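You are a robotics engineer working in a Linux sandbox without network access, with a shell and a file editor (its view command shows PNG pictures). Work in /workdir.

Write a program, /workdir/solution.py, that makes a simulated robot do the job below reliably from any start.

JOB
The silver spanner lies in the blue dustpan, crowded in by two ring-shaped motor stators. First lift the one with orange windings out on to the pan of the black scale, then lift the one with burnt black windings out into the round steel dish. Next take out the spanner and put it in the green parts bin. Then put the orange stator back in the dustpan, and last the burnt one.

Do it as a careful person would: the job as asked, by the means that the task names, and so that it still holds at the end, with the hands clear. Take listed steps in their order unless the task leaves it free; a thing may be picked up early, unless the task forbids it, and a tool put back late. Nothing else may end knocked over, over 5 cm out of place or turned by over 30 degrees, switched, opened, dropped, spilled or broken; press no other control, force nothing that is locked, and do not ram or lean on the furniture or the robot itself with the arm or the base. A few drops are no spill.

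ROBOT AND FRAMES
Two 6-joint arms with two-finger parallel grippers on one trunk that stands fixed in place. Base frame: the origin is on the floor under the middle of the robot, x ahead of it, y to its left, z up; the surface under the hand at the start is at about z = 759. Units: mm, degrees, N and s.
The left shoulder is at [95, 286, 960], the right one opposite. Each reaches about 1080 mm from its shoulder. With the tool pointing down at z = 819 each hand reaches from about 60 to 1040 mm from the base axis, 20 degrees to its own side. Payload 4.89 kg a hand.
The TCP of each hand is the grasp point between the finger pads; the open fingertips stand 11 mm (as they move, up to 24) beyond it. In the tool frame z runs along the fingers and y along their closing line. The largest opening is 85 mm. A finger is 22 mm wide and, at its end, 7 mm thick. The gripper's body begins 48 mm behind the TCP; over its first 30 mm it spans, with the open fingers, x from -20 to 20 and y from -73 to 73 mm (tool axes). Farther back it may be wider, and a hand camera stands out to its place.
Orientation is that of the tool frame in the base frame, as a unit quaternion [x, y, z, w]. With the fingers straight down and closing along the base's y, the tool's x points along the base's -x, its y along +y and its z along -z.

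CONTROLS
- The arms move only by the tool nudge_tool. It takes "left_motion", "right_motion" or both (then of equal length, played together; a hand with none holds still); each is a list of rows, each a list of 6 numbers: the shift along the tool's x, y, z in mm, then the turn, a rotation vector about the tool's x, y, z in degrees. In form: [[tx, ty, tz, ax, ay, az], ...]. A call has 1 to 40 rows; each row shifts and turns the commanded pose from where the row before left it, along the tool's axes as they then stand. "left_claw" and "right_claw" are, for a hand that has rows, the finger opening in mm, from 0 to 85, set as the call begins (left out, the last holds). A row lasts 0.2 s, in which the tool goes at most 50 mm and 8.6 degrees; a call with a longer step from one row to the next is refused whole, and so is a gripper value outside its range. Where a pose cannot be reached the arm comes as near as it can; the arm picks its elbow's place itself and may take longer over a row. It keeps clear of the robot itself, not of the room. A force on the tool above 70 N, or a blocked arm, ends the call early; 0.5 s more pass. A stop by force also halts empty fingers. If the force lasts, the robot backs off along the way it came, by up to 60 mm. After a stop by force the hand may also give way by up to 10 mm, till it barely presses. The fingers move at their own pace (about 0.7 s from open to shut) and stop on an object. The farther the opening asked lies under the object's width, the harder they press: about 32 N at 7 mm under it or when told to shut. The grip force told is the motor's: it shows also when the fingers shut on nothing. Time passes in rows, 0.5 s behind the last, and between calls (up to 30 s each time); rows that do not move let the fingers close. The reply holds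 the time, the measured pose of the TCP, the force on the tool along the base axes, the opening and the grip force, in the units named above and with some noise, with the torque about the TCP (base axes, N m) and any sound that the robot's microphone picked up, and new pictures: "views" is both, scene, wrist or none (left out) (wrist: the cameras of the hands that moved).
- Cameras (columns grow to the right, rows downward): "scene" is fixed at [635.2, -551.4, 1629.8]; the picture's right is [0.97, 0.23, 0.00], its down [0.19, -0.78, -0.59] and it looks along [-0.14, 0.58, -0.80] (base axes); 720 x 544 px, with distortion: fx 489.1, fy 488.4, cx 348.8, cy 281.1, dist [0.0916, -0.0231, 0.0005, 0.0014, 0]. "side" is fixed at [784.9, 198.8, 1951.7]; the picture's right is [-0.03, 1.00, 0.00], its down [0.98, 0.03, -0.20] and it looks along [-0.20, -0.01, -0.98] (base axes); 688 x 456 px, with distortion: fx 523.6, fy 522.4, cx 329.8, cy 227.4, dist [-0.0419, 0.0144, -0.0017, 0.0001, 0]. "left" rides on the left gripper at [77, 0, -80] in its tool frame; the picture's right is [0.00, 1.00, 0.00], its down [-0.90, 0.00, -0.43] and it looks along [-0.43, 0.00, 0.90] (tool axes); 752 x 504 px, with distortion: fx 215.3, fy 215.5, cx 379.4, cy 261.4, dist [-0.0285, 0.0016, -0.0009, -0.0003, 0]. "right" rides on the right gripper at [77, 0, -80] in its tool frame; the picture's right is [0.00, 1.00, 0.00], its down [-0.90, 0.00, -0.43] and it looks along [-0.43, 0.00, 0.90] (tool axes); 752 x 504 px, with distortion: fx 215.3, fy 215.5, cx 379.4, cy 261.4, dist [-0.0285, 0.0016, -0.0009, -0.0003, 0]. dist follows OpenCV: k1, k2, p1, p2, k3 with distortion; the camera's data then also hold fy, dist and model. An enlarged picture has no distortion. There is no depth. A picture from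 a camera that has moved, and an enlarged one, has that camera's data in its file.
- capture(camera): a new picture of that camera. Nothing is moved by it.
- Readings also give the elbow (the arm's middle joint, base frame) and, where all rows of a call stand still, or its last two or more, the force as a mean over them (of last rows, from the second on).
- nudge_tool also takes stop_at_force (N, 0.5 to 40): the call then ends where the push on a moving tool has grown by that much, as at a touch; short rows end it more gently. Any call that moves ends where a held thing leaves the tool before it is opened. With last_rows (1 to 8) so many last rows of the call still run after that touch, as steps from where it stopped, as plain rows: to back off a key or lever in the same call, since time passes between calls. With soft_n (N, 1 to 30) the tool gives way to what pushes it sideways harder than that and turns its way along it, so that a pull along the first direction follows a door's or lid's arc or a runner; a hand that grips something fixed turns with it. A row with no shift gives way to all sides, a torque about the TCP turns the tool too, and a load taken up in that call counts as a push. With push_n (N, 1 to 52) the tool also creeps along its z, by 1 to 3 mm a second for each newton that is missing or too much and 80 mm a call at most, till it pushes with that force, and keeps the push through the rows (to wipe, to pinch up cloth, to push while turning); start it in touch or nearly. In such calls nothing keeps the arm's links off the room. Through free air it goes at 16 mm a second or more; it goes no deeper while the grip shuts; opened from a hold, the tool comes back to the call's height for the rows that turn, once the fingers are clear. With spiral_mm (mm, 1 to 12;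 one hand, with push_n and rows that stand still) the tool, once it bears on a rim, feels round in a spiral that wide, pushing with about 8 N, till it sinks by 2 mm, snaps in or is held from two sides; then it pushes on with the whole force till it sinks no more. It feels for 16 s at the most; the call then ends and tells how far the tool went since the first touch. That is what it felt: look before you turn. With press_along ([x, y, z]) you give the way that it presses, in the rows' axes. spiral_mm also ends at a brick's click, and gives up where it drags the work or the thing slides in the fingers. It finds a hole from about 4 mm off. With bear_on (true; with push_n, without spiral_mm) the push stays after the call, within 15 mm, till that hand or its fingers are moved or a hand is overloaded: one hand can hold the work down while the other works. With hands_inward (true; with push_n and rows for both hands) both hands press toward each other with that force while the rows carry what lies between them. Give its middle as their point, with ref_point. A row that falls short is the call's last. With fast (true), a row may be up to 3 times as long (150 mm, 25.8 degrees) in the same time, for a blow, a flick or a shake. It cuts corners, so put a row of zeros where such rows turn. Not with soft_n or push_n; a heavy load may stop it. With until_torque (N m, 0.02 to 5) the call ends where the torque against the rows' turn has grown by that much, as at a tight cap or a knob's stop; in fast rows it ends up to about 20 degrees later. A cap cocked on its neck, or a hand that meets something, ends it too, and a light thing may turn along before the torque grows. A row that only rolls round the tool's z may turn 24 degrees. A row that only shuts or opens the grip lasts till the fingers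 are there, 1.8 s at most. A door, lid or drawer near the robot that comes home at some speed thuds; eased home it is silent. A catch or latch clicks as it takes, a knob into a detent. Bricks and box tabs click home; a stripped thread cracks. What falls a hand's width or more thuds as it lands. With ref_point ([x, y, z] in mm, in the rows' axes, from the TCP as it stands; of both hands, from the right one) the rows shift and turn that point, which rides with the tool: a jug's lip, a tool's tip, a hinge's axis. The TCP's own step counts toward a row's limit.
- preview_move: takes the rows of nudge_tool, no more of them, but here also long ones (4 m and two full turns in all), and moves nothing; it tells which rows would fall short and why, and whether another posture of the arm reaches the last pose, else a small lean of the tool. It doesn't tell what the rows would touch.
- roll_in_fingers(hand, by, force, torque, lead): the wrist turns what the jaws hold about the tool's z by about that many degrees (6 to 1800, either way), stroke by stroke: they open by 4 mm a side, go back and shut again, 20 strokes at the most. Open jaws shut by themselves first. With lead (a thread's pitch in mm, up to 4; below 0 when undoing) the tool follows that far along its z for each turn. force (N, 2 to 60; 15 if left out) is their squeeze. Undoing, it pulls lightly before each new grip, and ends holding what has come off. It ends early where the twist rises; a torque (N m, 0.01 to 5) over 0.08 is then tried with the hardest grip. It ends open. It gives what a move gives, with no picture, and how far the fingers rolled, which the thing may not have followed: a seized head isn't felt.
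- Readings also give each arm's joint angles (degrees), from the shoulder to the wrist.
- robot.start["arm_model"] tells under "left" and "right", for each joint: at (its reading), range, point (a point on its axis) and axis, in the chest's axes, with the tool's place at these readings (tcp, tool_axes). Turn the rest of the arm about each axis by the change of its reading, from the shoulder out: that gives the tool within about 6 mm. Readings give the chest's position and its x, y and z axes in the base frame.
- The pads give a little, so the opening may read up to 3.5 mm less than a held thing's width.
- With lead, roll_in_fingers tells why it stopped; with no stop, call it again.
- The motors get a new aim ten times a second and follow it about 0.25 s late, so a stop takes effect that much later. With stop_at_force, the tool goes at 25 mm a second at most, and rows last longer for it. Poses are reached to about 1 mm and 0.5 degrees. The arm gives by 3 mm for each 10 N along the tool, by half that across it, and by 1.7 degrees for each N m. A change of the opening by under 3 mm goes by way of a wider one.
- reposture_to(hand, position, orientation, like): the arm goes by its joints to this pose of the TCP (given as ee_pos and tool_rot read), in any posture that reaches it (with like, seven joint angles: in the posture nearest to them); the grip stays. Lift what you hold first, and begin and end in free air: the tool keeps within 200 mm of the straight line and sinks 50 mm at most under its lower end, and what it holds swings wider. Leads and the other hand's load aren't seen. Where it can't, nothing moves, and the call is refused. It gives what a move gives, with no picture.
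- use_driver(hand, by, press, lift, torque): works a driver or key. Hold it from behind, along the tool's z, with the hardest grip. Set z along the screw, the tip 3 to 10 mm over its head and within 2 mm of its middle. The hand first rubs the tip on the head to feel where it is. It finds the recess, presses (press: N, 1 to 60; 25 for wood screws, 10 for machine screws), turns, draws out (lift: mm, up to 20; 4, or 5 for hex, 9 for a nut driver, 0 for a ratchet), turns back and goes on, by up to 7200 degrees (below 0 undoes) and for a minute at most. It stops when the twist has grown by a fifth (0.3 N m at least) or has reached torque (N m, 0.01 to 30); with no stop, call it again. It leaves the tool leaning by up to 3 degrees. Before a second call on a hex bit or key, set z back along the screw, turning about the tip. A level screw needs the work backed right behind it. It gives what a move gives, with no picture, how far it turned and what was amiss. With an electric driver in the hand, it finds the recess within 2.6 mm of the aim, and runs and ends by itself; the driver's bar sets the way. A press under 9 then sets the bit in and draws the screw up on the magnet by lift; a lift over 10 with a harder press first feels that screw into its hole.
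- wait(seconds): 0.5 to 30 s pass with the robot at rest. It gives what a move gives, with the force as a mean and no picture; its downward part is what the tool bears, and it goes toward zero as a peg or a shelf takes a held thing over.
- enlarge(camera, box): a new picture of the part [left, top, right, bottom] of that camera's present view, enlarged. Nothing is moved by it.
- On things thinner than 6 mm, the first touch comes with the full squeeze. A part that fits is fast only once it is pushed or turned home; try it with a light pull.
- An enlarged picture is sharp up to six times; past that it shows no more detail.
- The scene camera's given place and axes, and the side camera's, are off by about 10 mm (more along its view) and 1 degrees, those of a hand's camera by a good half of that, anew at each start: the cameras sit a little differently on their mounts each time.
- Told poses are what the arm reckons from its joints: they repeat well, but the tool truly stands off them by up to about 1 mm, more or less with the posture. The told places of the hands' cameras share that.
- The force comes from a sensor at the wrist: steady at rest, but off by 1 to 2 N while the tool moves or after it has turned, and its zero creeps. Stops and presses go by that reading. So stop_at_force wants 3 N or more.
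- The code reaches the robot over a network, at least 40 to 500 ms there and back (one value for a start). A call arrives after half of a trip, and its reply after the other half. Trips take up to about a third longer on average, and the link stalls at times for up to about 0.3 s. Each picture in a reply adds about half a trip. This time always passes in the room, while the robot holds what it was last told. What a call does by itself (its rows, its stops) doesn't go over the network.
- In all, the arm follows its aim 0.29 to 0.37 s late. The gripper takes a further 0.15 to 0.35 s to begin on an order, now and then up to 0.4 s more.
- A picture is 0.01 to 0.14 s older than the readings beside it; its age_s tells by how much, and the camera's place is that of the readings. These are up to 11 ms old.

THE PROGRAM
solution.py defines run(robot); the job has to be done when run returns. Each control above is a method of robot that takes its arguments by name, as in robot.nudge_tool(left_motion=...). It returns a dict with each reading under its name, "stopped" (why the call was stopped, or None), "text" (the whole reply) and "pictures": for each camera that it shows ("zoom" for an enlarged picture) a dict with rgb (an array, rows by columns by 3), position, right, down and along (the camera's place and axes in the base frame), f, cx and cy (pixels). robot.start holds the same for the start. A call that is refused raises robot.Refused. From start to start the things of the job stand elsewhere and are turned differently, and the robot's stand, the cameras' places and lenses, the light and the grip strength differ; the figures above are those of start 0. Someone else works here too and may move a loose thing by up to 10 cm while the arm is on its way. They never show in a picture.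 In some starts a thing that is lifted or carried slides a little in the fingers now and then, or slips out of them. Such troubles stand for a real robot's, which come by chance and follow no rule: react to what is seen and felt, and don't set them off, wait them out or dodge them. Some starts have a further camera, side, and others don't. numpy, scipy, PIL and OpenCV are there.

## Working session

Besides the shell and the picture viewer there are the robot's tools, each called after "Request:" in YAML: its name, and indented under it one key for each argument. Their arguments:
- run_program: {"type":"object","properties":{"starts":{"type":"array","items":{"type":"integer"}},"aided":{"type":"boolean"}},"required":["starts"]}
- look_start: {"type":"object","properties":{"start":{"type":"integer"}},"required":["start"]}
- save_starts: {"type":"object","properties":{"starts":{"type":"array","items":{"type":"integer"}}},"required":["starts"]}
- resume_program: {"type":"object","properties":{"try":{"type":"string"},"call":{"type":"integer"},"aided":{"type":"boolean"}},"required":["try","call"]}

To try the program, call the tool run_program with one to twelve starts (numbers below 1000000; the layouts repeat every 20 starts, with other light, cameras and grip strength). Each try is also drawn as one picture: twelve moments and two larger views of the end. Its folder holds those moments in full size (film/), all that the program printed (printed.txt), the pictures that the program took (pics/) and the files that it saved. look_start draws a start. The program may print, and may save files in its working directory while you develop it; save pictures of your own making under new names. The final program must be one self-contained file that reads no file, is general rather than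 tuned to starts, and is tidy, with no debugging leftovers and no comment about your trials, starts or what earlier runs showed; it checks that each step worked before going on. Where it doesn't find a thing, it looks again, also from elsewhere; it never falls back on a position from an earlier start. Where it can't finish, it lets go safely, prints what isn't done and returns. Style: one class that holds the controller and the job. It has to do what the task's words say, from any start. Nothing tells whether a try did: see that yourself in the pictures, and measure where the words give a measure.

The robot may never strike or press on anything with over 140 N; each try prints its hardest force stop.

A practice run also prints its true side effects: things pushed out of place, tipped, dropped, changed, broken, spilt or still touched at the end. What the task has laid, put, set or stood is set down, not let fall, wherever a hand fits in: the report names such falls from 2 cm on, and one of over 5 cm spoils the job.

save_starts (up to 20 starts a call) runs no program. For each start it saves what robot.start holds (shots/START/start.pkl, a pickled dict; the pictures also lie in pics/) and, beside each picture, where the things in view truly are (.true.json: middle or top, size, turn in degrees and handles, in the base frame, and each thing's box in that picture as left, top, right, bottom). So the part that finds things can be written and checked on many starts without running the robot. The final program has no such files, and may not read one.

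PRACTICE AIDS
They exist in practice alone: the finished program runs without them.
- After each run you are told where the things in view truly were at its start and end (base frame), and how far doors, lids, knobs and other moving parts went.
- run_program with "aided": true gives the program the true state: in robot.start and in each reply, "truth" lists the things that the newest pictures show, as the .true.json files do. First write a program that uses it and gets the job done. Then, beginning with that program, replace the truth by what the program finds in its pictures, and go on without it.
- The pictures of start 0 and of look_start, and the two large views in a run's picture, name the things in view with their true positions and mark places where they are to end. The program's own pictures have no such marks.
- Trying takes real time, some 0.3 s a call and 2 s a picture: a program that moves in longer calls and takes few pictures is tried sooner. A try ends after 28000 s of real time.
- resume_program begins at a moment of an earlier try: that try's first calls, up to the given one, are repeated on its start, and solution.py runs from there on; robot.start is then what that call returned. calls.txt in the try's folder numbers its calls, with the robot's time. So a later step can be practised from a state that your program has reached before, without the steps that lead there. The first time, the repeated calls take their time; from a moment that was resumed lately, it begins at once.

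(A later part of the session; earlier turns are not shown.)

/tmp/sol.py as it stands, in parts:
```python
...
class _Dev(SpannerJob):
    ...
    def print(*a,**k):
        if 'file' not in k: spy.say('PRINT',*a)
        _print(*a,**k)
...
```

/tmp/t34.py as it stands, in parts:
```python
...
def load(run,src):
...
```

```bash
cd /workdir; sed -n 1,340p src/p5*
```

```text
# ---------------------------------------------------------------- paths

def facing_of(tool):
    return wrap(heading(tool.rot[:, 1]) - 90)


def way_out(tool):
    """The steepest direction in which the fingers slide off what is between them."""
    return unit(Z - tool.rot[2, 1] * tool.rot[:, 1])


def at_height(frame, z):
    return pose([frame.pos[0], frame.pos[1], z], frame.rot)


def around(point, reach_x, reach_y=None):
    return (point[0] - reach_x, point[0] + reach_x, point[1] - (reach_y or reach_x), point[1] + (reach_y or reach_x))


def trace(start, goals, step, swing=7.0):
    """Poses from the start through the goals, a step and a swing apart at most. The hand never turns through its back."""
    poses = []
    for goal in goals:
        first, last = facing_of(start), facing_of(goal)
        base = turn(-Z * first) @ start.rot
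        tilt = turn_vector(turn(-Z * last) @ goal.rot @ base.T)
        count = int(np.ceil(max(np.linalg.norm(goal.pos - start.pos) / step, (abs(last - first) + np.linalg.norm(tilt)) / swing) - 1e-3))
        poses += [pose(start.pos + (goal.pos - start.pos) * t, turn(Z * (first + (last - first) * t)) @ turn(tilt * t) @ base)
                  for t in np.arange(1, count + 1) / max(count, 1)]
        start = goal
    return poses


def rows_through(start, poses):
    steps = [relative(before, after) for before, after in zip([start] + poses, poses)]
    return [[float(value) for value in (*step.pos, *turn_vector(step.rot))] for step in steps]


def height_map(boxes, margin, cell=4.0):
    """A function that gives, for points, the height of the tallest box within the margin of each."""
    origin, heights = np.array([200.0, -1000.0]), np.full((int(1000 / cell), int(2200 / cell)), BENCH, np.float32)
    for points in sorted(map(corners, boxes), key=lambda points: points[:, 2].max()):
        cells = np.round((points[:, :2] - origin) / cell).astype(np.int32)
        cv2.fillConvexPoly(heights, cv2.convexHull(cells[:, ::-1].copy()), float(points[:, 2].max()))
    heights = cv2.dilate(heights, cv2.getStructuringElement(cv2.MORPH_ELLIPSE, (2 * round(margin / cell) + 1,) * 2))
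    return lambda points: heights[tuple(np.clip(np.round((points[:, :2] - origin) / cell), 0, np.array(heights.shape) - 1).astype(int).T)]


# ---------------------------------------------------------------- the controller and the job

class SpannerJob:
    STEPS = (("orange stator", "scale"), ("burnt stator", "dish"), ("spanner", "bin"),
             ("orange stator", "dustpan"), ("burnt stator", "dustpan"))
    SIDES = {"right": -1, "left": 1}
    ATTEMPTS = 12
    CRUISE = BENCH + 190      # an empty hand passes over everything at this height
    HOVER = 70                # the last look before a grasp is from this far above it
    SLIDE = 35                # a thing that is hemmed in is drawn out this far
    WRIST = 242               # from the TCP back to the wrist
    EASY_STRETCH = 785        # from the shoulder to the wrist, with the elbow well bent
    FULL_STRETCH = 820
    AMPLE = 10                # more clearance than this is no better
    FAIR = 0.42               # a fit of lower quality is not believed

    def __init__(self, robot):
        self.robot = robot
        self.state = dict(robot.start)
        self.mounts = {hand: np.zeros(6) for hand in self.SIDES}
        self.hand = None            # the hand at work; the other one is parked
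        self.load = None            # what it holds: its name, the grasp, its pose in the tool frame, where it was picked
        self.things = {}            # name: pose as last seen
        self.unsure = set(SHAPES)   # things that want a close look before they are relied on
        self.homes = {}             # where the stators lay in the dustpan's frame
        self.vain = []              # poses of the tool at which a grasp came to nothing
        self.fallen = set()         # things that slipped out of the fingers and have not been set down since
        self.front = self.back = None   # between these x the bench is known to be there and the air above it free

    # ------------------------------------------------------------ moving

    def tool(self):
        return pose(self.state[self.hand + "_ee_pos"], Rotation.from_quat(self.state[self.hand + "_tool_rot"]).as_matrix())

    def width(self):
        return float(np.clip(self.state[self.hand + "_width"], 0, 85))

    def move(self, goals, step=42.0, opening=None, rest=0, **options):
        """Go through the goals, then stand still for `rest` rows. False if the move was stopped on the way."""
        rows = rows_through(self.tool(), trace(self.tool(), goals, step)) + [[0.0] * 6] * rest
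        if opening is not None:
            options[self.hand + "_claw"] = float(opening)
        for first in range(0, len(rows), 40):
            self.state.update(self.robot.nudge_tool(**{self.hand + "_motion": rows[first:first + 40]}, **options))
            if self.state["stopped"]:
                return False
        return True

    def arrived(self, goal):
        return is_near(goal, self.tool(), 10, 3)

    def can_follow(self, goals):
        rows = rows_through(self.tool(), trace(self.tool(), goals, 300, 60))
        return "would fall short" not in self.robot.preview_move(**{self.hand + "_motion": rows})["text"]

    def stretch(self, hand, tool):
        """How far the arm has to stretch for a pose."""
        shoulder = np.add(self.robot.start["chest position"], self.robot.start["arm_model"][hand]["point"][0])
        arm = tool.pos - self.WRIST * tool.rot[:, 2] - shoulder
        return float(np.hypot(np.hypot(arm[0], arm[1]) - 100, arm[2]))

    def nearer_hand(self, points):
        """The hand that reaches all the points more easily; the one at work stays while it is nearly as good."""
        def effort(hand):
            stretch = max(self.stretch(hand, pose([point[0], point[1], self.CRUISE], FINGERS_DOWN)) for point in points)
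            return 0 if hand == self.hand and stretch < self.EASY_STRETCH - 60 else stretch
        return min(self.SIDES, key=effort)

    def clear_of_walls(self, points):
        """Walls stand behind the work: the hand may pass the back line only over the dustpan or the bin."""
        beyond = points[points[:, 0] > self.back]
        for name, extent in (("dustpan", (185, 150)), ("bin", (128, 86))):
            if name in self.things:
                beyond = beyond[(abs(to_local(self.things[name], beyond))[:, :2] > extent).any(1)]
        return not len(beyond)

    def way_to(self, goal):
        """Way points for the empty hand: up, along the front of the bench, and down."""
        start = self.tool()
        first, last = (at_height(end, max(end.pos[2], self.CRUISE)) for end in (start, goal))
        lane = []
        if abs(first.pos[1] - last.pos[1]) > 100 and self.back is not None:
            lane = [shifted(end, X * min(0, self.back - 35 - to_world(end, hand_points(85))[:, 0].max())) for end in (first, last)]
        return [first, *lane, last, goal]

    def go_to(self, goal, opening=None):
        return self.move(self.way_to(goal), opening=opening, rest=2) and self.arrived(goal)

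    def park(self):
        self.go_to(pose([400, 560 * self.SIDES[self.hand], self.CRUISE + 130], FINGERS_DOWN), opening=85)

    def use(self, hand):
        if hand != self.hand:
            if self.hand:
                self.park()
            self.hand = hand

    # ------------------------------------------------------------ seeing

    def solids(self, without=()):
        """The boxes of all things that are not in the hand."""
        return [b for name, frame in self.things.items() if name not in without and not (self.load and self.load.name == name)
                for b in placed(frame, SHAPES[name].solids)]

    def view_of(self, picture):
        cover = hand_solids(self.width())[:8]
        if self.load:
            cover += placed(self.load.frame, SHAPES[self.load.name].solids)
        return make_view(picture, self.mounts[self.hand], placed(self.tool(), cover))

    def wide_view(self):
        return self.view_of(self.robot.capture(camera=self.hand)["pictures"][self.hand])

    def close_view(self, wide, point):
        """An enlarged picture of the surroundings of a point."""
        size = np.array(wide.rgb.shape[1::-1])
        half = np.clip(wide.focus[0] * 115 / np.linalg.norm(point - wide.pos) / size[1], 0.1, 0.3) * size
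        middle = np.clip(project(wide, point), half, size - half)
        bounds = [int(value) for value in (*(middle - half), *(middle + half))]
        return self.view_of(self.robot.enlarge(camera=self.hand, box=bounds)["pictures"]["zoom"])

    def ground(self, point):
        """The height of the floor of whatever stands at a point, or of the bench."""
        floors = [b for name, frame in self.things.items() if not SHAPES[name].loose for b in placed(frame, SHAPES[name].solids[:1])]
        return max([BENCH] + [b.pos[2] + b.half[2] for b in floors if (abs(to_local(b, point)) < b.half)[:2].all()])

    def laid_flat(self, name, frame):
        """The pose of a thing at this place and heading when it lies level on what is beneath."""
        model = SHAPES[name]
        z = self.ground(frame.pos) + model.rest if model.loose else BENCH
        return pose([frame.pos[0], frame.pos[1], z], turn(Z * heading(frame.rot[:, 0])))

    def match(self, name, guess, views, others, reach, askew):
        """Fit a thing from a guess. Lying askew has to fit clearly better than lying flat, and a holder that
        was shifted or turned better than one that stayed. A wrong colour, or lying below the ground, gives no quality."""
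        model = SHAPES[name]
        found = fit(model, guess, views, others, reach, askew)
        if not model.loose and name not in self.unsure:
            change = relative(self.things[name], found)
            found.quality *= 1 - 0.04 * (np.linalg.norm(change.pos) > 8) - 0.07 * (abs(heading(change.rot[:, 0])) > 20)
        if askew:
            found.quality = found.quality - 0.04 if found.pos[2] > self.laid_flat(name, found).pos[2] - 3 else 0.0
        for colour, points in model.patches:
            points, cover = to_world(found, points), others + placed(found, model.solids if model.loose else [])
            found.quality *= colour_share(colour, points, views, cover) > 0.4
            if name.endswith("stator"):
                found.quality *= (colour_share("copper", points, views, cover) > 0.22) == (name == "orange stator")
        return found

    def flat_guesses(self, name, views, area):
        """Where in the area a thing may be lying flat, each on whatever stands there."""
        for view in views:
            for guess in search(SHAPES[name].stances[0], view, area, count=4):
                sight = guess.pos - view.pos
                yield pose(view.pos + sight * (self.laid_flat(name, guess).pos[2] - view.pos[2]) / sight[2], guess.rot)

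    def find(self, name, views, area, in_depth=False):
        """Find a thing in the views: where it was last seen, anywhere in the area, and, in depth, lying askew
        or on top of something. True if it was found; then its pose is brought up to date."""
        model, others = SHAPES[name], self.solids(without=[name])

        def improved(best, guesses, askew=False, reach=6 if model.loose else 10):
            return best_of([best] + [self.match(name, guess, views, others, reach, askew) for guess in guesses])

        last = [self.things[name]] if name in self.things else []
        guesses = list(self.flat_guesses(name, views, area)) if area else []
        if not model.loose:
            guesses += [pose(guess.pos, frame.rot) for guess in guesses for frame in last]
        best = improved(Record(quality=0.0), guesses + [self.laid_flat(name, frame) if in_depth else frame for frame in last])
        if in_depth:
            best = improved(best, last + ([best] if best.quality else []), askew=True)
            if best.quality < model.good or name in self.fallen:
                guesses += [compose(guess, other) for guess in guesses for other in model.lookalikes]
                guesses += [guess for stance in model.stances[1:] for view in views for guess in search(stance, view, area, count=3)]
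                best = improved(best, guesses, askew=True)
        if best.quality and model.loose:
            nearby = [shifted(best, 2.5 * way) for way in (X, -X, Y, -Y)]
            best = improved(best, nearby, askew=in_depth, reach=2.5)
            if in_depth:
                best = improved(best, [self.laid_flat(name, frame) for frame in nearby], reach=2.5)
        if best.quality < self.FAIR:
            return False
        self.things[name] = best
        return True

    def shows(self, view, name):
        """Whether a thing ought to show well in a view, if it is still where it was last seen."""
        model = SHAPES[name]
        return len(visible_edges(model, self.things[name], view, self.solids(without=[name]))) > model.in_view * len(model.edges)

    def refresh(self, views, spot, without=()):
        """Follow the things near a spot that ought to show in the views."""
        for name, frame in list(self.things.items()):
            model = SHAPES[name]
            if name in without or (self.load and self.load.name == name):
                continue
            if np.linalg.norm((frame.pos - spot)[:2]) < (170 if model.loose else 420):
                shown = [view for view in views if self.shows(view, name)]
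                if shown and not (self.find(name, shown, None) and self.things[name].quality > model.good
                                  or self.find(name, shown, around(frame.pos, 130))):
                    self.unsure.add(name)

    def vantage(self, spot, facing, least_lean, aside):
        """A pose above a spot from which the hand camera sees it well, within easy reach and clear of the walls."""
        for lean in range(least_lean, 31, 10):
            rot = hand_turned(facing, lean)
            tool = pose(spot + rot[:, 2] * (self.CRUISE - spot[2]) / rot[2, 2] + rot[:, 1] * aside - X * 10, rot)
            while not self.clear_of_walls(to_world(tool, hand_points(85))):
                tool = shifted(tool, -X * 10)
            if self.stretch(self.hand, tool) < self.EASY_STRETCH:
                return tool
        return None

    def inspect(self, name, spot, facing, lean):
        """Look at a spot from two sides; if a thing seems to lie a little way off, go there and look again.
        True once it is seen from right above, a loose thing in enlarged pictures."""
        for _ in range(3):
            spot = np.array([spot[0], spot[1], BENCH + 25])
            self.use(self.nearer_hand([spot]))
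            stations = [tool for tool in (self.vantage(spot, facing, lean, aside) for aside in (-45, 45)) if tool]
            wide, close = [], []
            for station in sorted(stations, key=lambda tool: np.linalg.norm(tool.pos - self.tool().pos)):
                if self.go_to(station, opening=85):
                    wide.append(self.wide_view())
                    if SHAPES[name].loose:
                        close.append(self.close_view(wide[-1], spot))
            self.refresh(wide, spot, without=[name])
            in_depth = len(close) == 2
            seen_close = (bool(close) and self.find(name, close, around(spot, 110), in_depth)
                          and self.things[name].quality > SHAPES[name].good - 0.1)
            if not (seen_close or wide and self.find(name, wide, around(spot, 200, 260), in_depth)):
                return False
            if np.linalg.norm((self.things[name].pos - spot)[:2]) < 45:
                return seen_close or not close
            spot = self.things[name].pos
        return False

    def locate(self, name):
        """Get a close look at a thing: where it was last seen, from above and aslant, and failing that all along the bench."""
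        middle = self.things["dustpan"].pos
        last = self.things[name].pos if name in self.things else middle
        bench = sorted((middle + [-20, y, 0] for y in range(-450, 751, 200)), key=lambda spot: abs(spot[1] - last[1]))
        holders = [frame.pos for other, frame in self.things.items() if SHAPES[name].loose and not SHAPES[other].loose]
        holders.sort(key=lambda spot: np.linalg.norm(spot - last))
        looks = [(last, facing, lean) for lean in (0, 30) for facing in (0, 60, -60) if name in self.things]
        looks += [(spot, 0, 0) for spot in holders[:2] + bench] + list(itertools.product(holders, (70, -70), (0,)))
        for look in looks:
            if self.inspect(name, *look):
                self.unsure.discard(name)
                return True
        print(f"The {name} is nowhere to be seen.")
        return False

    def find_dustpan(self):
        """Get a first idea of where the work is: from the pictures at the start, or else from along the bench."""
        area = (400, 1000, -550, 550)
        sightings = [self.things.pop("dustpan") for picture in self.robot.start["pictures"].values()
                     if self.find("dustpan", [make_view(picture)], area)]
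        if sightings:
            self.things["dustpan"] = best_of(sightings)
        for y in (0, 300, -300):
            if "dustpan" not in self.things:
                self.use("right" if y <= 0 else "left")
                if self.go_to(pose([480, y, self.CRUISE + 150], FINGERS_DOWN)):
                    self.find("dustpan", [self.wide_view()], area)
        return "dustpan" in self.things

    def calibrate_camera(self):
        """Look at the dustpan from all round, to learn how the working hand's camera sits. Gives the views."""
        middle, side = self.things["dustpan"].pos, self.SIDES[self.hand]
        views = []
        for x, y, z, facing, lean in ((-130, 240, 100, 0, 0), (-130, 130, 10, -45, 20), (-50, 60, 10, 0, -12),
                                      (-170, 0, 0, 0, 28), (-130, -70, 10, 40, 15),
                                      (-110, 60, 60, -25, 0), (-90, 150, 0, -70, 10), (-100, 0, 80, 25, 10)):
            if self.go_to(pose([middle[0] + x, middle[1] + y * side, self.CRUISE + z], hand_turned(facing * side, lean))):
                views.append(self.wide_view())
            if len(views) >= 5:
                self.mounts[self.hand], support = calibrate(views, around(middle + X * 50, 270, 450))
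                if support > 120:
                    return [remounted(view, self.mounts[self.hand]) for view in views]
        print(f"The {self.hand} hand's camera could not be calibrated.")
        return []

    def survey(self):
        """Calibrate both hand cameras and find all the things."""
        if not self.find_dustpan():
            print("The dustpan is nowhere to be seen.")
            return False
        views = []
        self.use("right")
```

```bash
cd /workdir; sed -n 341,662p src/p5*
```

```text
        for hand in ("left", "right"):
            self.use(hand)
            views.append(self.calibrate_camera())
            if not views[-1]:
                return False
        middle = self.things["dustpan"].pos
        for name, model in SHAPES.items():
            area = around(middle, 100) if model.loose or name == "dustpan" else around(middle + Y * 100, 200, 750)
            self.find(name, [views[0][0], views[0][2], views[1][0], views[1][2]], area)
        outline = np.vstack([corners(b) for b in placed(self.things["dustpan"], SHAPES["dustpan"].solids)])
        self.front, self.back = outline[:, 0].min(), outline[:, 0].max() - 8
        return all(name in self.things or self.locate(name) for name in SHAPES)

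    # ------------------------------------------------------------ planning

    def lies_in(self, name, target):
        model, thing = SHAPES[target], self.things[name]
        off = to_local(self.things[target], thing.pos) - model.middle - Z * SHAPES[name].rest
        if target == "bin":
            ends = to_local(self.things[target], to_world(thing, [X * 80, -X * 80]))
            return bool((abs(off[:2]) < model.room).all() and (abs(ends[ends[:, 2].argmin()]) < (113, 69, 25)).all())
        return bool((abs(off[:2]) < model.room).all() and abs(off[2]) < 6 and slope(thing.rot[:, 2]) < 8)

    def strain(self, tool, points):
        """The cost of a pose of the hand, for a stretched arm, a far-turned or leaning wrist and reaching out
        to the back; infinite where one of these goes too far."""
        stretch, points = self.stretch(self.hand, at_height(tool, self.CRUISE)), to_world(tool, points)
        awkward = abs(facing_of(tool)) > 130 or tool.rot[2, 2] > -0.5 or tool.rot[0, 2] < -0.42
        if stretch > self.FULL_STRETCH or awkward or not self.clear_of_walls(points):
            return np.inf
        return (0.3 * max(0, stretch - self.EASY_STRETCH) + 0.02 * abs(facing_of(tool)) + 0.1 * slope(tool.rot[:, 2])
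                + 0.2 * max(0, points[:, 0].max() - self.back - 8))

    def crowding(self, obstacles, points):
        """The cost of the points being near the obstacles; infinite where they would touch."""
        clearance = distance_to(obstacles, points)
        return np.inf if clearance < 1 else 3 * max(0, 6 - clearance) + 0.5 * max(0, self.AMPLE - clearance)

    def grasps(self, name):
        """The grasps that fit a thing as it lies, the best first, each with its cost."""
        obstacles = self.solids(without=[name]) + [box((0, 2000), (-2000, 2000), (0, BENCH))]
        off_the_floor = Z * (11 if name == "spanner" else 0)
        rated = []
        for grasp in SHAPES[name].grasps:
            tool, points = compose(self.things[name], grasp), hand_points(grasp.opening)
            cost = grasp.cost + self.strain(tool, points)
            if cost < np.inf:
                cost += self.crowding(obstacles, to_world(tool, points) + off_the_floor)
                cost += 12 * sum(is_near(tool, other, 10, 8) for other in self.vain)
            if cost < np.inf:
                rated.append((cost, grasp))
        return sorted(rated, key=lambda option: option[0])

    def seat(self, name, target, grasp, planned=None):
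        """The best pose of the tool for setting the thing down in the target with this grasp: (cost, pose).
        A planned pose is kept unless another is clearly better."""
        frame, model, thing = self.things[target], SHAPES[target], SHAPES[name]
        obstacles = self.solids(without=[name])
        points = np.vstack([hand_points(grasp.opening), to_local(grasp, surface_points(thing.solids))])
        upright = turn(X * 180 * (grasp.rot[2, 2] > 0))
        home = self.homes[name] if target == "dustpan" else model.middle
        facing = facing_of(compose(self.things[name], grasp))
        offsets = [0 * X] + [turn(Z * angle) @ X * reach for reach in (4, 8, 16, 30, 50, 75, 100) for angle in range(0, 360, 45)]
        options = [(self.strain(planned, points[::7]) - 6, planned)] if planned else []
        for offset, yaw in itertools.product(offsets, range(0, 360, model.seat_turn)):
            spot = np.array([*(home + offset)[:2], model.middle[2] + thing.rest])
            if (abs(spot - model.middle)[:2] < model.room - 8).all():
                tool = compose(compose(frame, pose(spot, turn(Z * yaw) @ upright)), grasp)
                options.append((0.4 * np.linalg.norm(offset) + 0.02 * abs(facing_of(tool) - facing) + self.strain(tool, points[::7]), tool))
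        best = (np.inf, None)
        for cost, tool in sorted(options, key=lambda option: option[0]):
            if cost >= best[0]:
                break
            cost += self.crowding(obstacles, to_world(tool, points) + Z * (self.AMPLE + 2))
            if cost < best[0]:
                best = (cost, tool)
        return best

    def plan(self, name, target):
        """The best grasp with which the thing can be both picked up and set down in the target, and its seat."""
        first = self.nearer_hand([self.things[name].pos, self.things[target].pos])
        for hand in sorted(self.SIDES, key=lambda hand: hand != first):
            self.use(hand)
            plans = []
            for cost, grasp in self.grasps(name):
                if len(plans) < 3 or cost < sorted(plan[0] for plan in plans)[0] and len(plans) < 12:
                    seat_cost, seat = self.seat(name, target, grasp)
                    if seat:
                        plans.append((cost + seat_cost, grasp, seat))
            for _, grasp, seat in sorted(plans, key=lambda plan: plan[0]):
                pick = compose(self.things[name], grasp)
                if self.can_follow(self.way_to(pick) + [at_height(pick, self.CRUISE), at_height(seat, self.CRUISE), seat]):
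                    return Record(grasp=grasp, pick=pick, target=target, seat=seat)
        print(f"No hand fits round the {name} as it lies and takes it to the {target}.")
        return None

    def plan_slide(self):
        """A short stroke of the shut fingertips: on top of a spanner that is hemmed in, to where it has the most
        room, or across one that stands on its edge, to tip it over. None if no stroke fits."""
        thing = self.things["spanner"]
        on_edge = slope(thing.rot[:, 2]) > 60
        walls = [b for b in self.solids(without=["spanner"]) if corners(b)[:, 2].max() > thing.pos[2]]
        body, points = surface_points(placed(thing, SHAPES["spanner"].solids)), hand_points(0)

        def cost_of(tool):
            cost = self.strain(tool, points)
            return cost + self.crowding(walls, to_world(tool, points)) if cost < np.inf else cost

        def room_after(slide):
            return (distance_to(walls, body + slide / 4) + distance_to(walls, body + slide)
                    + 0.3 * distance_to(walls, thing.pos[None] + slide) - 0.05 * slide[0])

        top = at_height(thing, self.ground(thing.pos) + 15) if on_edge else shifted(thing, Z * 2)
        touches = []
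        for along, facing, lean in itertools.product((0, -25, 25, -50, 50, -72, 72), range(-120, 121, 15), (0, 15, -15, 28, -28)):
            rot = hand_turned(facing, lean)
            lowest = rot[:, 2] * fingertip(0) - rot[:, 0] * 11 * np.sign(round(rot[2, 0], 2))
            tool = pose(to_world(top, X * along) - lowest, rot)
            touches.append((0.3 * abs(along) + cost_of(tool), tool))
        ways = [turn(Z * angle) @ X for angle in range(0, 360, 15)]
        slides = [way * self.SLIDE for way in ways if not on_edge or abs(way @ thing.rot[:, 2]) > 0.95]
        slides = [slide for slide in slides if self.front < thing.pos[0] + slide[0] < self.back]
        for slide in sorted(slides, key=room_after, reverse=True)[:6]:
            starts = [(cost, shifted(tool, -0.7 * slide * on_edge)) for cost, tool in touches if cost < np.inf]
            options = [(cost + cost_of(tool) + cost_of(shifted(tool, slide)), tool) for cost, tool in starts]
            cost, tool = min(options, key=lambda option: option[0], default=(np.inf, None))
            if cost < np.inf:
                return Record(tool=tool, slide=slide, depth=0 if on_edge else 4)
        return None

    def route(self, start, goal):
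        """Poses for carrying the load from the start to above the goal: low, and over as few things as may be.
        A load that is gripped off its middle may swing down between the fingers, so it is carried higher."""
        lever = (start.rot @ (self.load.frame.pos - Z * fingertip(self.width()))) @ np.cross(start.rot[:, 1], Z)
        headroom = 28 + 3 * max(0, abs(lever) - 10)
        heights = height_map(self.solids(), margin=18)
        load = surface_points(placed(self.load.frame, SHAPES[self.load.name].solids), 20)
        points = np.vstack([load, surface_points(hand_solids(self.width()), 20)])
        along = goal.pos[1] - start.pos[1]
        routes = []
        lanes = np.arange(self.front + 40, max(start.pos[0], goal.pos[0], self.front + 40) + 10, 10)
        for lane, slant in itertools.product(lanes, (1, 0)):
            bends = [shifted(end, [lane - end.pos[0], slant * np.sign(way) * min(abs(lane - end.pos[0]), abs(along) / 3), 0])
                     for end, way in ((start, along), (goal, -along))]
            poses = [start] + trace(start, bends + [goal], 28)
            bodies = [to_world(at_height(tool, 0), points) for tool in poses]
            beneath = np.mean([heights(body[:len(load)]).max() - BENCH + 10 * max(0, body[:, 0].max() - self.back + 17) for body in bodies])
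            length = np.linalg.norm(np.diff([tool.pos[:2] for tool in poses], axis=0), axis=1).sum()
            routes.append((sum(not self.clear_of_walls(body) for body in bodies), (beneath + 20) * length, poses, bodies))
        poses, bodies = min(routes, key=lambda route: route[:2])[2:]
        levels = [max((heights(body) - body[:, 2]).max() + headroom, start.pos[2], goal.pos[2] + headroom) for body in bodies]
        levels = np.maximum.accumulate([max(levels[index:index + 4]) for index in range(len(levels))])
        for index in range(len(levels) - 1, 0, -1):
            levels[index - 1] = max(levels[index - 1], levels[index] - 22)
        return [at_height(tool, level) for tool, level in zip(poses, levels)]

    # ------------------------------------------------------------ handling

    def holding(self):
        """Whether the load is still between the fingers. If not, it is to be looked for beneath them."""
        width = self.load.grasp.width
        if 0.6 * width < self.width() < width + min(9, 0.3 * width) and "left the tool" not in (self.state["stopped"] or ""):
            return True
        print(f"The {self.load.name} is not in the fingers.")
        self.fallen.add(self.load.name)
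        self.let_go()
        self.state.update(self.robot.wait(seconds=1.0))
        return False

    def let_go(self):
        """Open the fingers and draw them off the load."""
        load, self.load = self.load, None
        self.things[load.name] = self.laid_flat(load.name, compose(self.tool(), load.frame))
        self.move([], opening=load.grasp.opening, rest=3)
        self.back_off()

    def back_off(self):
        tool = self.tool()
        clear = shifted(tool, way_out(tool) * 30)
        self.move([shifted(tool, way_out(tool) * 8), clear, at_height(clear, max(clear.pos[2], self.CRUISE))], step=30)

    def pick(self, name, grasp):
        """Take a last look from just above the thing, feel down around it and grip it."""
        planned = self.things[name]
        tool = compose(planned, grasp)
        if not self.go_to(shifted(tool, way_out(tool) * self.HOVER), opening=max(grasp.opening, 45)):
            return False
        view = self.close_view(self.wide_view(), planned.pos)
        if self.shows(view, name) and not (self.find(name, [view], None) and np.linalg.norm(self.things[name].pos - planned.pos) < 6):
            print(f"The {name} is no longer seen where it was.")
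            return False
        tool = compose(self.things[name], grasp)
        up = way_out(tool)
        self.move([shifted(tool, up * 55)], opening=grasp.opening, rest=1)
        if name == "spanner":
            touched = not self.move([shifted(tool, -up * 9)], step=3, stop_at_force=4)
            around_it = (self.tool().pos - tool.pos) @ up < 4.5
            if touched and around_it:
                self.move([shifted(self.tool(), up * 1.0)])
        else:
            self.move([tool], step=4, stop_at_force=6)
            around_it = (self.tool().pos - tool.pos) @ up < 5
        if not around_it:
            print(f"The fingers met something on their way down to the {name}.")
            self.back_off()
            return False
        self.move([], opening=0, rest=3)
        frame = relative(self.tool(), self.things[name])
        frame.pos[1] = to_local(grasp, 0 * X)[1]     # the closing fingers have centred it
        self.load = Record(name=name, frame=frame, origin=self.tool(),
                           grasp=grasp_at(relative(frame, pose(0 * X)), grasp.opening, grasp.width, grasp.cost))
        return self.holding()

    def slide_free(self):
        """Draw the spanner away from a wall, or tip it over, under the shut fingertips."""
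        self.use(self.nearer_hand([self.things["spanner"].pos]))
        plan = self.plan_slide()
        if not (plan and self.go_to(shifted(plan.tool, Z * 40), opening=0)):
            return
        self.move([shifted(plan.tool, -Z * plan.depth)], step=3, stop_at_force=4)
        if self.tool().pos[2] < plan.tool.pos[2] + 4:
            pressing = shifted(self.tool(), -Z * 1.5)
            self.move([pressing, shifted(pressing, plan.slide)], step=4, stop_at_force=25)
        self.back_off()

    def carry(self, goal):
        """Bring the load to above the goal."""
        start = self.tool()
        lifted = shifted(start, way_out(start) * 8)
        poses = self.route(lifted, goal)
        self.move([lifted] + trace(lifted, poses[:1], 20) + poses[1:], rest=2)
        return self.holding() and self.arrived(poses[-1])

    def set_down(self, goal):
        """From above the goal, feel down till the load stands, and let go. False if it was lost or met something too high up."""
        light = self.load.name == "spanner"
        z = self.tool().pos[2]
        self.move([at_height(goal, z), at_height(goal, min(z, goal.pos[2] + 50))], step=20, rest=1)
        if not self.holding():
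            return False
        for force in (4, 8, 12) if light else (5, 5, 5):
            self.move([shifted(goal, -Z * 15)], step=4, stop_at_force=force)
            if not self.holding():
                return False
            if self.tool().pos[2] - goal.pos[2] < (10 if light else 22):
                self.fallen.discard(self.load.name)
                self.let_go()
                return True
        print(f"The {self.load.name} met something on its way down.")
        return False

    def deliver(self, target, goal):
        """Carry the load to the target, look that this is still there, and set the load down in it."""
        name, grasp = self.load.name, self.load.grasp
        for _ in range(4):
            if not (goal and self.carry(goal)):
                break
            above, views, within = self.tool(), [self.wide_view()], relative(self.things[target], goal)
            if not self.find(target, views, around(self.things[target].pos, 130)):
                print(f"The {target} is no longer seen where it was.")
                break
            self.refresh(views, goal.pos, without=[target])
            goal = self.seat(name, target, grasp, compose(self.things[target], within))[1]
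            if goal and np.linalg.norm((goal.pos - above.pos)[:2]) < 12 and abs(facing_of(goal) - facing_of(above)) < 20:
                if self.set_down(goal) or not self.load:
                    return
                self.move([above], step=20)
        if self.load:
            self.unsure.add(target)
            self.put_back()

    def put_back(self):
        """Set the load down again where it was picked up, or failing that on whatever is beneath it."""
        origin = self.load.origin
        if self.carry(origin) and self.set_down(origin) or not self.load:
            return
        self.move([at_height(self.tool(), BENCH)], step=3.6, stop_at_force=6)
        self.let_go()

    def transfer(self, name, target):
        """Bring a thing into the target, and see that it lies there. If no grasp serves at both ends, the thing
        is first laid in the dustpan. What has only fallen into the target is taken up and set down properly."""
        attempts = self.ATTEMPTS
        while (target not in self.unsure or self.locate(target)) and self.locate(name):
            there = self.lies_in(name, target)
            if there and name not in self.fallen or attempts <= 0:
                return there
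            self.homes.setdefault(name, to_local(self.things["dustpan"], self.things[name].pos))
            plan = self.plan(name, target)
            if not (plan or there or target == "dustpan" or self.lies_in(name, "dustpan")):
                plan = self.plan(name, "dustpan")
            attempts -= 1 if plan else 2
            if plan and self.pick(name, plan.grasp):
                self.deliver(plan.target, plan.seat)
            elif plan:
                self.vain.append(plan.pick)
            elif name == "spanner":
                self.slide_free()
        return False

    # ------------------------------------------------------------ the job

    def run(self):
        undone = list(self.STEPS)
        try:
            if self.survey():
                while undone and self.transfer(*undone[0]):
                    print("Done: the {} to the {}.".format(*undone.pop(0)))
                if not undone:
                    undone = [step for step in self.STEPS[2:] if not (self.lies_in(*step) or self.transfer(*step))]
        except self.robot.Refused as refusal:
            print(f"The robot refused a call: {refusal}")
        if self.load:
            self.put_back()
        if self.hand:
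            self.park()
        for name, target in undone:
            print(f"Not done: the {name} to the {target}.")


def run(robot):
    SpannerJob(robot).run()
```

```bash
cd /workdir; ls runs/021_start310 runs/021_start310/pics | head -30; ls runs/021_start310/pics | wc -l; ls runs/021_start310/pics | grep -E "^(23[0-9]|24[0-9])" ; sed -n 1,80p dev/wrap.py; cat dev/logs.py; grep -n "^\[2[12][0-9]\|^\[23[0-9]" runs/021_start310/dev.txt | head -50
```

```text
runs/021_start310:
calls.txt
dev.txt
film
film.png
log.pkl
pics
printed.txt
solution.py

runs/021_start310/pics:
000_left.json
000_left.png
000_right.json
000_right.png
000_scene.json
000_scene.png
000_side.json
000_side.png
004_left.json
004_left.png
007_left.json
007_left.png
009_left.json
009_left.png
012_left.json
012_left.png
014_left.json
014_left.png
018_right.json
390
235_left.json
235_left.png
236_zoom.json
236_zoom.png
238_left.json
238_left.png
239_zoom.json
239_zoom.png
242_left.json
242_left.png
243_zoom.json
243_zoom.png
245_left.json
245_left.png
246_zoom.json
246_zoom.png
249_left.json
249_left.png


# ================= dev wrapper =================
import pickle as _pk, time as _time, traceback as _tb
_TN={'orange stator':'rewound stator','bin':'box for tested parts','scale':'scrap scale pan_top','dustpan':'dustpan_top','dish':'dish_top'}
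def _true_pose(name,T):
    t=T.get(_TN.get(name,name))
    if t is None: return None
    rz=lambda a: turn(Z*a)
    if name=='scale': R=rz(t['yaw']+90); return pose(np.r_[t['top'][:2],BENCH]-R[:,0]*18,R)
    if name=='dustpan': return pose(np.r_[t['top'][:2],BENCH],rz(t['yaw']+90))
    if name=='dish': return pose(np.r_[t['top'][:2],BENCH])
    if name=='bin': return pose(np.r_[t['centre'][:2],BENCH],rz(t['yaw']-90))
    return pose(t['centre'],rz(t['yaw']+180))
class _Spy:
    def __init__(s,r):
        s.r=r; s.Refused=r.Refused; s.start=r.start; s.log=[('start',{},r.start)]; s.T={}; s.f=open('dev.txt','w'); s.t=0; s.job=None; s.hook=None; s.note(r.start)
    def say(s,*a): print(f'[{len(s.log):3d} {s.t:6.1f}]',*a,file=s.f,flush=True)
    def note(s,o):
        s.t=o.get('time_s',s.t)
        for t in o.get('truth') or []:
            k=t['name']+('_top' if 'top' in t else ''); c=np.array(t.get('centre',t.get('top')))
            if k in s.T:
                c0=np.array(s.T[k].get('centre',s.T[k].get('top'))); held=s.job and s.job.load and _TN.get(s.job.load.name,s.job.load.name)==k
                if np.linalg.norm(c-c0)>4 and not held and c0[0]<960 and 'shield' not in k and 'bearing' not in k: s.say('EVENT moved',k,c0,'->',c,t['yaw'],t.get('tilt'))
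            s.T[k]=t
    def __getattr__(s,n):
        def call(**k):
            if s.hook:
                o=s.hook(s,n,k)
                if o is not None: return o
            return s.raw(n,k)
        return call
    def raw(s,n,k):
        o=getattr(s.r,n)(**k); s.log.append((n,k,o)); s.note(o)
        h='left' if 'left_motion' in k else 'right'
        if n=='nudge_tool':
            s.say(' move',h[0],len(k[h+'_motion']),{a:b for a,b in k.items() if 'motion' not in a},o[h+'_ee_pos'],'w',o[h+'_width'],'F',o[h+'_force'],(o['stopped'] or '')[:75],*['SOUND '+str(o[x]) for x in o if 'sound' in x])
            j=s.job
            if j and j.load and o.get('truth'):
                t=s.T[_TN.get(j.load.name,j.load.name)]; tool=pose(o[h+'_ee_pos'],Rotation.from_quat(o[h+'_tool_rot']).as_matrix())
                s.say('   inhand',np.round(to_local(tool,t['centre'])-j.load.frame.pos),'tilt',t['tilt'])
        if n=='preview_move': s.say(' preview',o['text'][:160].replace('\n',' '))
        return o
_print=print
class _Dev(SpannerJob):
    def find(s,name,views,area,in_depth=False):
        t0=_time.process_time(); s._q=[]; ok=super().find(name,views,area,in_depth); t=_true_pose(name,s.robot.T); f=s.things.get(name)
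        q=sorted(s._q,key=lambda x:-x.quality); top=q[0] if q else None
        rival=next((x for x in q if np.linalg.norm(x.pos-top.pos)>12),None)
        msg=f'find {name} n{len(views)} {"deep" if in_depth else ""} {"OK" if ok else "MISS"} q {top.quality:.2f} rival {rival.quality if rival else 0:.2f} tried {len(q)}' if q else 'find none'
        if t and top: msg+=f' err {np.round(top.pos-t.pos,1)} yaw {wrap(heading(top.rot[:,0])-heading(t.rot[:,0]),SHAPES[name].period or 1e-3):.1f} tilt {slope(top.rot[:,2]):.0f}'+(' BAD' if ok and np.linalg.norm(top.pos-t.pos)>6 else '')
        elif top: msg+=f' at {np.round(top.pos,1)} yaw {heading(top.rot[:,0]):.0f} tilt {slope(top.rot[:,2]):.0f}'
        s.robot.say(msg,f'{_time.process_time()-t0:.1f}s'); return ok
    def match(s,*a):
        f=super().match(*a); s._q.append(f); return f
    def calibrate_camera(s):
        v=super().calibrate_camera(); s.robot.say('mount',s.hand,np.round(s.mounts[s.hand],2),len(v)); return v
    def plan(s,name,target):
        t0=_time.process_time(); P=super().plan(name,target)
        if P:
            g=P.grasp
            p=compose(s.things[name],g); c,q=s.seat(name,target,g)
            s.robot.say('plan',name,target,s.hand,'grasp',np.round(g.pos),g.opening,f'facing {facing_of(p):.0f} slope {slope(p.rot[:,2]):.0f} -> seat',np.round(q.pos),f'facing {facing_of(q):.0f} cost {c:.1f} {_time.process_time()-t0:.1f}s')
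        return P
def run(robot):
    global print
    spy=_Spy(robot); job=_Dev(spy); spy.job=job
    def print(*a,**k):
        if 'file' not in k: spy.say('PRINT',*a)
        _print(*a,**k)
    if '_setup' in globals(): _setup(spy,job)
    try: job.run()
    except Exception: spy.say('CRASH',_tb.format_exc()); _print('CRASH',_tb.format_exc()[-600:])
    finally: _pk.dump(spy.log,open('log.pkl','wb'))
"""Load the views of a dev run: list of Record(i,hand,kind,view,T,width,tool)"""
from lib import *
import re
def load_run(run):
    L=pickle.load(open(f'/workdir/runs/{run}/log.pkl','rb')); txt=open(f'/workdir/runs/{run}/dev.txt').read()
    M={h:np.array(m.split(),float) for h,m in re.findall(r'mount (\w+) \[(.*?)\]',txt)}
    st={};T={};out=[]
    for i,(n,k,o) in enumerate(L):
        if 'right_ee_pos' in o: st=o
        for x in o.get('truth') or []: T=dict(T); T[x['name']+('_top' if 'top' in x else '')]=x
        if n in('capture','enlarge') and k['camera'] in M:
            h=k['camera']; tool=pose(st[h+'_ee_pos'],Rotation.from_quat(st[h+'_tool_rot']).as_matrix()); w=float(np.clip(st[h+'_width'],0,85))
            out.append(Record(i=i+1,hand=h,kind=n,args=(list(o['pictures'].values())[0],M[h],placed(tool,hand_solids(w)[:8])),T=T,width=w,tool=tool))
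    return out
def others_of(T,n): return [b for k in SHAPES if k!=n for b in placed(true_pose(k,T),SHAPES[k].solids)]
242:[211  378.7] find dustpan n2  OK q 0.90 rival 0.00 tried 1 err [0.2 0.3 0. ] yaw -0.2 tilt 0 0.1s
243:[211  378.7] find dish n2  OK q 0.74 rival 0.00 tried 1 err [1. 0. 0.] yaw 0.0 tilt 0 0.0s
244:[211  378.7] find bin n1  OK q 0.82 rival 0.00 tried 1 err [0.5 1.4 0. ] yaw -0.6 tilt 0 0.0s
245:[211  378.7] find burnt stator n2 deep OK q 0.71 rival 0.00 tried 19 err [ 0.7 -0.3 -0.1] yaw -0.3 tilt 0 1.3s
246:[212  378.7]  preview every row is in reach
247:[212  378.7] plan burnt stator dustpan left grasp [0. 0. 4.] 85 facing 75 slope 0 -> seat [653.  44. 789.] facing -0 cost 1.5 0.6s
248:[213  385.1]  move l 15 {'left_claw': 85.0} [702.3, 301.3, 869.7] w 85.2 F [-3.2, 1.0, -1.8] 
249:[215  385.1] find burnt stator n1  OK q 0.70 rival 0.00 tried 5 err [-0.5 -0.3 -0.1] yaw -0.3 tilt 0 0.1s
250:[216  386.8]  move l 2 {'left_claw': 85.0} [700.3, 302.2, 855.0] w 85.2 F [-3.1, 1.0, -1.8] 
251:[217  390.3]  move l 14 {'stop_at_force': 6} [700.8, 301.6, 800.6] w 85.2 F [-0.5, -0.4, 0.3] 
252:[218  392.0]  move l 3 {'left_claw': 0.0} [700.8, 301.6, 800.9] w 73.2 F [-0.8, -0.2, 0.2] 
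253:[219  395.1]  move l 11 {} [617.1, 205.8, 878.7] w 73.2 F [-0.3, -0.1, -3.5] 
254:[219  395.1]    inhand [-0.  0. -0.] tilt 0
255:[219  395.1] INJECT drop burnt stator 11 of 25
256:[220  396.6]  move l 2 {'left_claw': 85} [617.1, 206.0, 878.8] w 85.2 F [-0.4, 0.0, 0.4] 
257:[220  396.6]    inhand [52.  5. 78.] tilt 85
258:[221  397.9]  move l 3 {'left_claw': 85} [617.1, 193.6, 878.6] w 85.2 F [0.1, -0.2, 0.5] 
259:[221  397.9]    inhand [44.  3. 78.] tilt 90
260:[221  397.9] PRINT The burnt stator is not in the fingers.
261:[222  399.2]  move l 3 {'left_claw': 85.0} [617.1, 193.6, 878.6] w 85.2 F [0.1, -0.2, 0.7] 
262:[223  400.7]  move l 4 {} [616.7, 193.5, 949.2] w 85.2 F [0.2, -0.2, -0.1] 
263:[225  405.2]  move l 11 {'left_claw': 85.0} [607.2, 148.3, 948.9] w 85.2 F [2.2, -0.8, 2.0] 
264:[228  407.5]  move l 6 {'left_claw': 85.0} [607.8, 238.6, 949.7] w 85.2 F [1.7, -1.3, 1.3] 
265:[230  407.5] find dustpan n2  OK q 0.84 rival 0.00 tried 1 err [-0.3 -0.9  0. ] yaw 0.1 tilt 0 0.0s
266:[230  407.5] find dish n2  OK q 0.79 rival 0.00 tried 1 err [ 0.5 -0.2  0. ] yaw 0.0 tilt 0 0.0s
267:[230  407.5] find burnt stator n2 deep OK q 0.56 rival 0.35 tried 69 err [ 1.1 -1.2 -1.3] yaw 0.1 tilt 89 7.0s
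268:[231  407.5]  preview every row is in reach
269:[231  407.5] plan burnt stator dustpan left grasp [0. 0. 0.] 85 facing 93 slope 56 -> seat [653.  42. 785.] facing 90 cost 6.1 1.2s
270:[232  422.3]  move l 27 {'left_claw': 85.0} [594.0, 155.5, 864.5] w 85.2 F [-3.2, -2.5, 3.6] 
271:[234  422.3] find burnt stator n1  OK q 0.69 rival 0.00 tried 5 err [-2.  -2.2 -1.3] yaw -0.6 tilt 89 0.1s
272:[235  424.0]  move l 2 {'left_claw': 85.0} [590.8, 154.8, 849.5] w 85.2 F [-3.3, -2.3, 3.8] 
273:[236  427.5]  move l 14 {'stop_at_force': 6} [591.3, 154.6, 793.7] w 85.2 F [0.3, -0.2, 0.1] 
274:[237  429.8]  move l 3 {'left_claw': 0.0} [590.4, 154.9, 794.1] w 73.2 F [-0.6, -0.1, 0.1] 
275:[238  435.6]  move l 25 {} [652.5, 42.6, 880.1] w 73.2 F [4.3, 4.1, -9.0] 
276:[238  435.6]    inhand [-0. -0. -2.] tilt 178
277:[239  435.6] find dustpan n1  MISS q 0.00 rival 0.00 tried 9 err [-56.6  59.4   0. ] yaw -81.9 tilt 0 0.4s
278:[239  435.6] PRINT The dustpan is no longer seen where it was.
```

```bash
cd /workdir; for s in 300 314 301; do echo == $s; grep -E "MISS|PRINT|EVENT|plan|CRASH|INJECT" runs/021_start$s/dev.txt | cut -c1-170 | head -60; done; cat dev/inj_drop.py
```

```text
== 300
[ 34   71.9] plan orange stator scale right grasp [0. 0. 0.] 85 facing 0 slope 0 -> seat [ 639. -260.  800.] facing 1 cost 0.1 0.4s
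[ 52  105.5] PRINT Done: the orange stator to the scale.
[ 64  124.3] plan burnt stator dish left grasp [0. 0. 0.] 85 facing -0 slope 0 -> seat [653. 298. 796.] facing -75 cost 3.0 1.7s
[ 71  142.3] INJECT drop burnt stator 6 of 25
[ 73  145.6] PRINT The burnt stator is not in the fingers.
[ 83  155.6] plan burnt stator dish left grasp [0. 0. 0.] 85 facing -0 slope 0 -> seat [653. 298. 796.] facing -75 cost 3.0 1.9s
[101  200.4] PRINT Done: the burnt stator to the dish.
[112  217.0] plan spanner bin left grasp [-3. -0. 18.] 27 facing -90 slope 0 -> seat [661. 620. 786.] facing -45 cost 4.6 1.4s
[131  261.8] PRINT Done: the spanner to the bin.
[143  282.9] plan orange stator dustpan right grasp [0. 0. 0.] 85 facing 1 slope 0 -> seat [702.  34. 785.] facing -0 cost 0.0 0.2s
[150  301.7] INJECT drop orange stator 14 of 17
[152  305.0] PRINT The orange stator is not in the fingers.
[163  322.5] plan orange stator dustpan left grasp [0. 0. 0.] 85 facing -1 slope 0 -> seat [702.  36. 785.] facing -0 cost 0.0 0.3s
[181  358.6] PRINT Done: the orange stator to the dustpan.
[188  366.9] plan burnt stator dustpan left grasp [0. 0. 0.] 85 facing -75 slope 0 -> seat [603.  38. 785.] facing -0 cost 1.5 0.6s
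[195  385.8] INJECT drop burnt stator 9 of 25
[196  387.7] EVENT moved dish_top [652. 294. 773.] -> [650. 298. 773.] -84.0 None
[196  387.7] EVENT moved steel parts dish [652. 294. 780.] -> [650. 298. 780.] -84.0 0
[197  389.2] PRINT The burnt stator is not in the fingers.
[207  400.8] plan burnt stator dustpan left grasp [0. 0. 0.] 85 facing 28 slope 28 -> seat [602.  26. 785.] facing -0 cost 8.8 1.7s
[225  445.4] PRINT Done: the burnt stator to the dustpan.
== 314
[ 34   64.2] plan orange stator scale right grasp [0. 0. 0.] 85 facing 0 slope 0 -> seat [ 609. -428.  800.] facing 0 cost 0.0 0.4s
[ 52   94.2] PRINT Done: the orange stator to the scale.
[ 64  109.2] plan burnt stator dish left grasp [0. 0. 0.] 85 facing -0 slope 0 -> seat [623. 134. 796.] facing -45 cost 2.9 1.7s
[ 71  124.7] INJECT drop burnt stator 6 of 19
[ 73  127.9] PRINT The burnt stator is not in the fingers.
[ 83  136.2] plan burnt stator dish left grasp [0. 0. 0.] 85 facing -0 slope 0 -> seat [623. 134. 796.] facing -75 cost 3.0 1.9s
[101  176.8] PRINT Done: the burnt stator to the dish.
[114  197.3] plan spanner bin left grasp [-3. -0. 18.] 27 facing -91 slope 0 -> seat [592. 388. 786.] facing -37 cost 4.7 1.3s
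[122  214.6] INJECT drop spanner 2 of 29
[124  217.7] PRINT The spanner is not in the fingers.
[136  245.8] plan spanner bin left grasp [-3. -0. 18.] 27 facing -90 slope 0 -> seat [592. 388. 786.] facing -37 cost 4.6 1.3s
[155  284.1] PRINT Done: the spanner to the bin.
[167  302.9] plan orange stator dustpan right grasp [0. 0. 0.] 85 facing 0 slope 0 -> seat [ 673. -130.  785.] facing -0 cost 0.0 0.2s
[174  316.9] INJECT drop orange stator 3 of 17
[176  319.8] PRINT The orange stator is not in the fingers.
[186  328.6] plan orange stator dustpan right grasp [0. 0. 0.] 85 facing 1 slope 0 -> seat [ 673. -130.  785.] facing -0 cost 0.0 0.2s
[204  361.7] PRINT Done: the orange stator to the dustpan.
[212  373.3] plan burnt stator dustpan left grasp [0. 0. 4.] 85 facing -75 slope 0 -> seat [ 574. -127.  789.] facing -0 cost 1.5 0.6s
[230  407.2] PRINT Done: the burnt stator to the dustpan.
== 301
[ 34   66.9] plan orange stator scale right grasp [0. 0. 0.] 85 facing 0 slope 0 -> seat [ 641. -342.  800.] facing 1 cost 0.0 0.4s
[ 52   98.4] PRINT Done: the orange stator to the scale.
[ 64  114.6] plan burnt stator dish left grasp [0. 0. 0.] 85 facing 0 slope 0 -> seat [653. 218. 796.] facing 75 cost 3.0 1.6s
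[ 71  134.8] INJECT drop burnt stator 21 of 25
[ 73  137.8] PRINT The burnt stator is not in the fingers.
[ 83  159.9] PRINT No hand fits round the burnt stator as it lies and takes it to the dish.
[ 85  163.1] PRINT No hand fits round the burnt stator as it lies and takes it to the dustpan.
[ 93  181.5] PRINT No hand fits round the burnt stator as it lies and takes it to the dish.
[ 95  184.6] PRINT No hand fits round the burnt stator as it lies and takes it to the dustpan.
[103  203.2] PRINT No hand fits round the burnt stator as it lies and takes it to the dish.
[105  206.3] PRINT No hand fits round the burnt stator as it lies and takes it to the dustpan.
[113  225.0] PRINT No hand fits round the burnt stator as it lies and takes it to the dish.
[115  228.1] PRINT No hand fits round the burnt stator as it lies and takes it to the dustpan.
[123  246.7] PRINT No hand fits round the burnt stator as it lies and takes it to the dish.
[125  249.7] PRINT No hand fits round the burnt stator as it lies and takes it to the dustpan.
[133  268.6] PRINT No hand fits round the burnt stator as it lies and takes it to the dish.
[135  271.7] PRINT No hand fits round the burnt stator as it lies and takes it to the dustpan.
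[143  290.0] PRINT Not done: the burnt stator to the dish.
[143  290.0] PRINT Not done: the spanner to the bin.
[143  290.0] PRINT Not done: the orange stator to the dustpan.
[143  290.0] PRINT Not done: the burnt stator to the dustpan.

def _setup(spy,job):
    rng=np.random.default_rng(int(spy.start['pictures']['scene']['rgb'].astype(np.int64).sum())%100000)
    st=Record(armed=False,seen=set())
    carry=job.carry; transfer=job.transfer
    def t(name,target): st.key=(name,target); return transfer(name,target)
    def c(goal):
        st.armed=st.key not in st.seen and rng.random()<0.7; st.seen.add(st.key); return carry(goal)
    job.carry=c; job.transfer=t
    def hook(s,n,k):
        if n=='nudge_tool' and st.armed:
            st.armed=False; h=job.hand; rows=k[h+'_motion']; cut=int(rng.integers(2,len(rows)-2))
            s.raw(n,{h+'_motion':rows[:cut]})
            s.say('INJECT drop',job.load.name,cut,'of',len(rows))
            w=job.load.grasp.width
            s.raw(n,{h+'_motion':[[0.]*6]*2,h+'_claw':min(85,w+12)})
            o=dict(s.raw(n,{h+'_motion':rows[cut:cut+1]+[[0.]*6]*2,h+'_claw':0 if w<50 else 85})); o['stopped']='stopped: the held thing left the tool'
            return o
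    spy.hook=hook
```

```bash
cd /workdir; sed -n 215,228p runs/021_start310/calls.txt | cut -c1-200; ls runs/021_start310/pics | grep -E "^(22[0-9]|23[0-9]).*png"
```

```text
215 386.8 s nudge_tool
216 390.3 s nudge_tool
217 392.0 s nudge_tool
218 395.1 s nudge_tool
219 396.6 s nudge_tool
220 397.9 s nudge_tool
221 399.2 s nudge_tool
222 400.7 s nudge_tool
223 402.3 s wait
224 405.2 s nudge_tool
225 405.3 s capture
226 405.5 s enlarge
227 407.5 s nudge_tool
228 407.6 s capture
221_right.png
222_zoom.png
227_right.png
235_left.png
236_zoom.png
238_left.png
239_zoom.png
```

```bash
cd /workdir; cat > /tmp/t40.py <<'E'
import pickle,cv2,numpy as np
L=pickle.load(open('/workdir/runs/021_start310/log.pkl','rb'))
ims=[]
for i in (238,):
    n,k,o=L[i]; print(i,n,k)
    ims.append(list(o['pictures'].values())[0]['rgb'])
cv2.imwrite('/workdir/view/a.png',np.hstack(ims)[:,:,::-1])
E
python /tmp/t40.py
```

```text
238 capture {'camera': 'left'}
```

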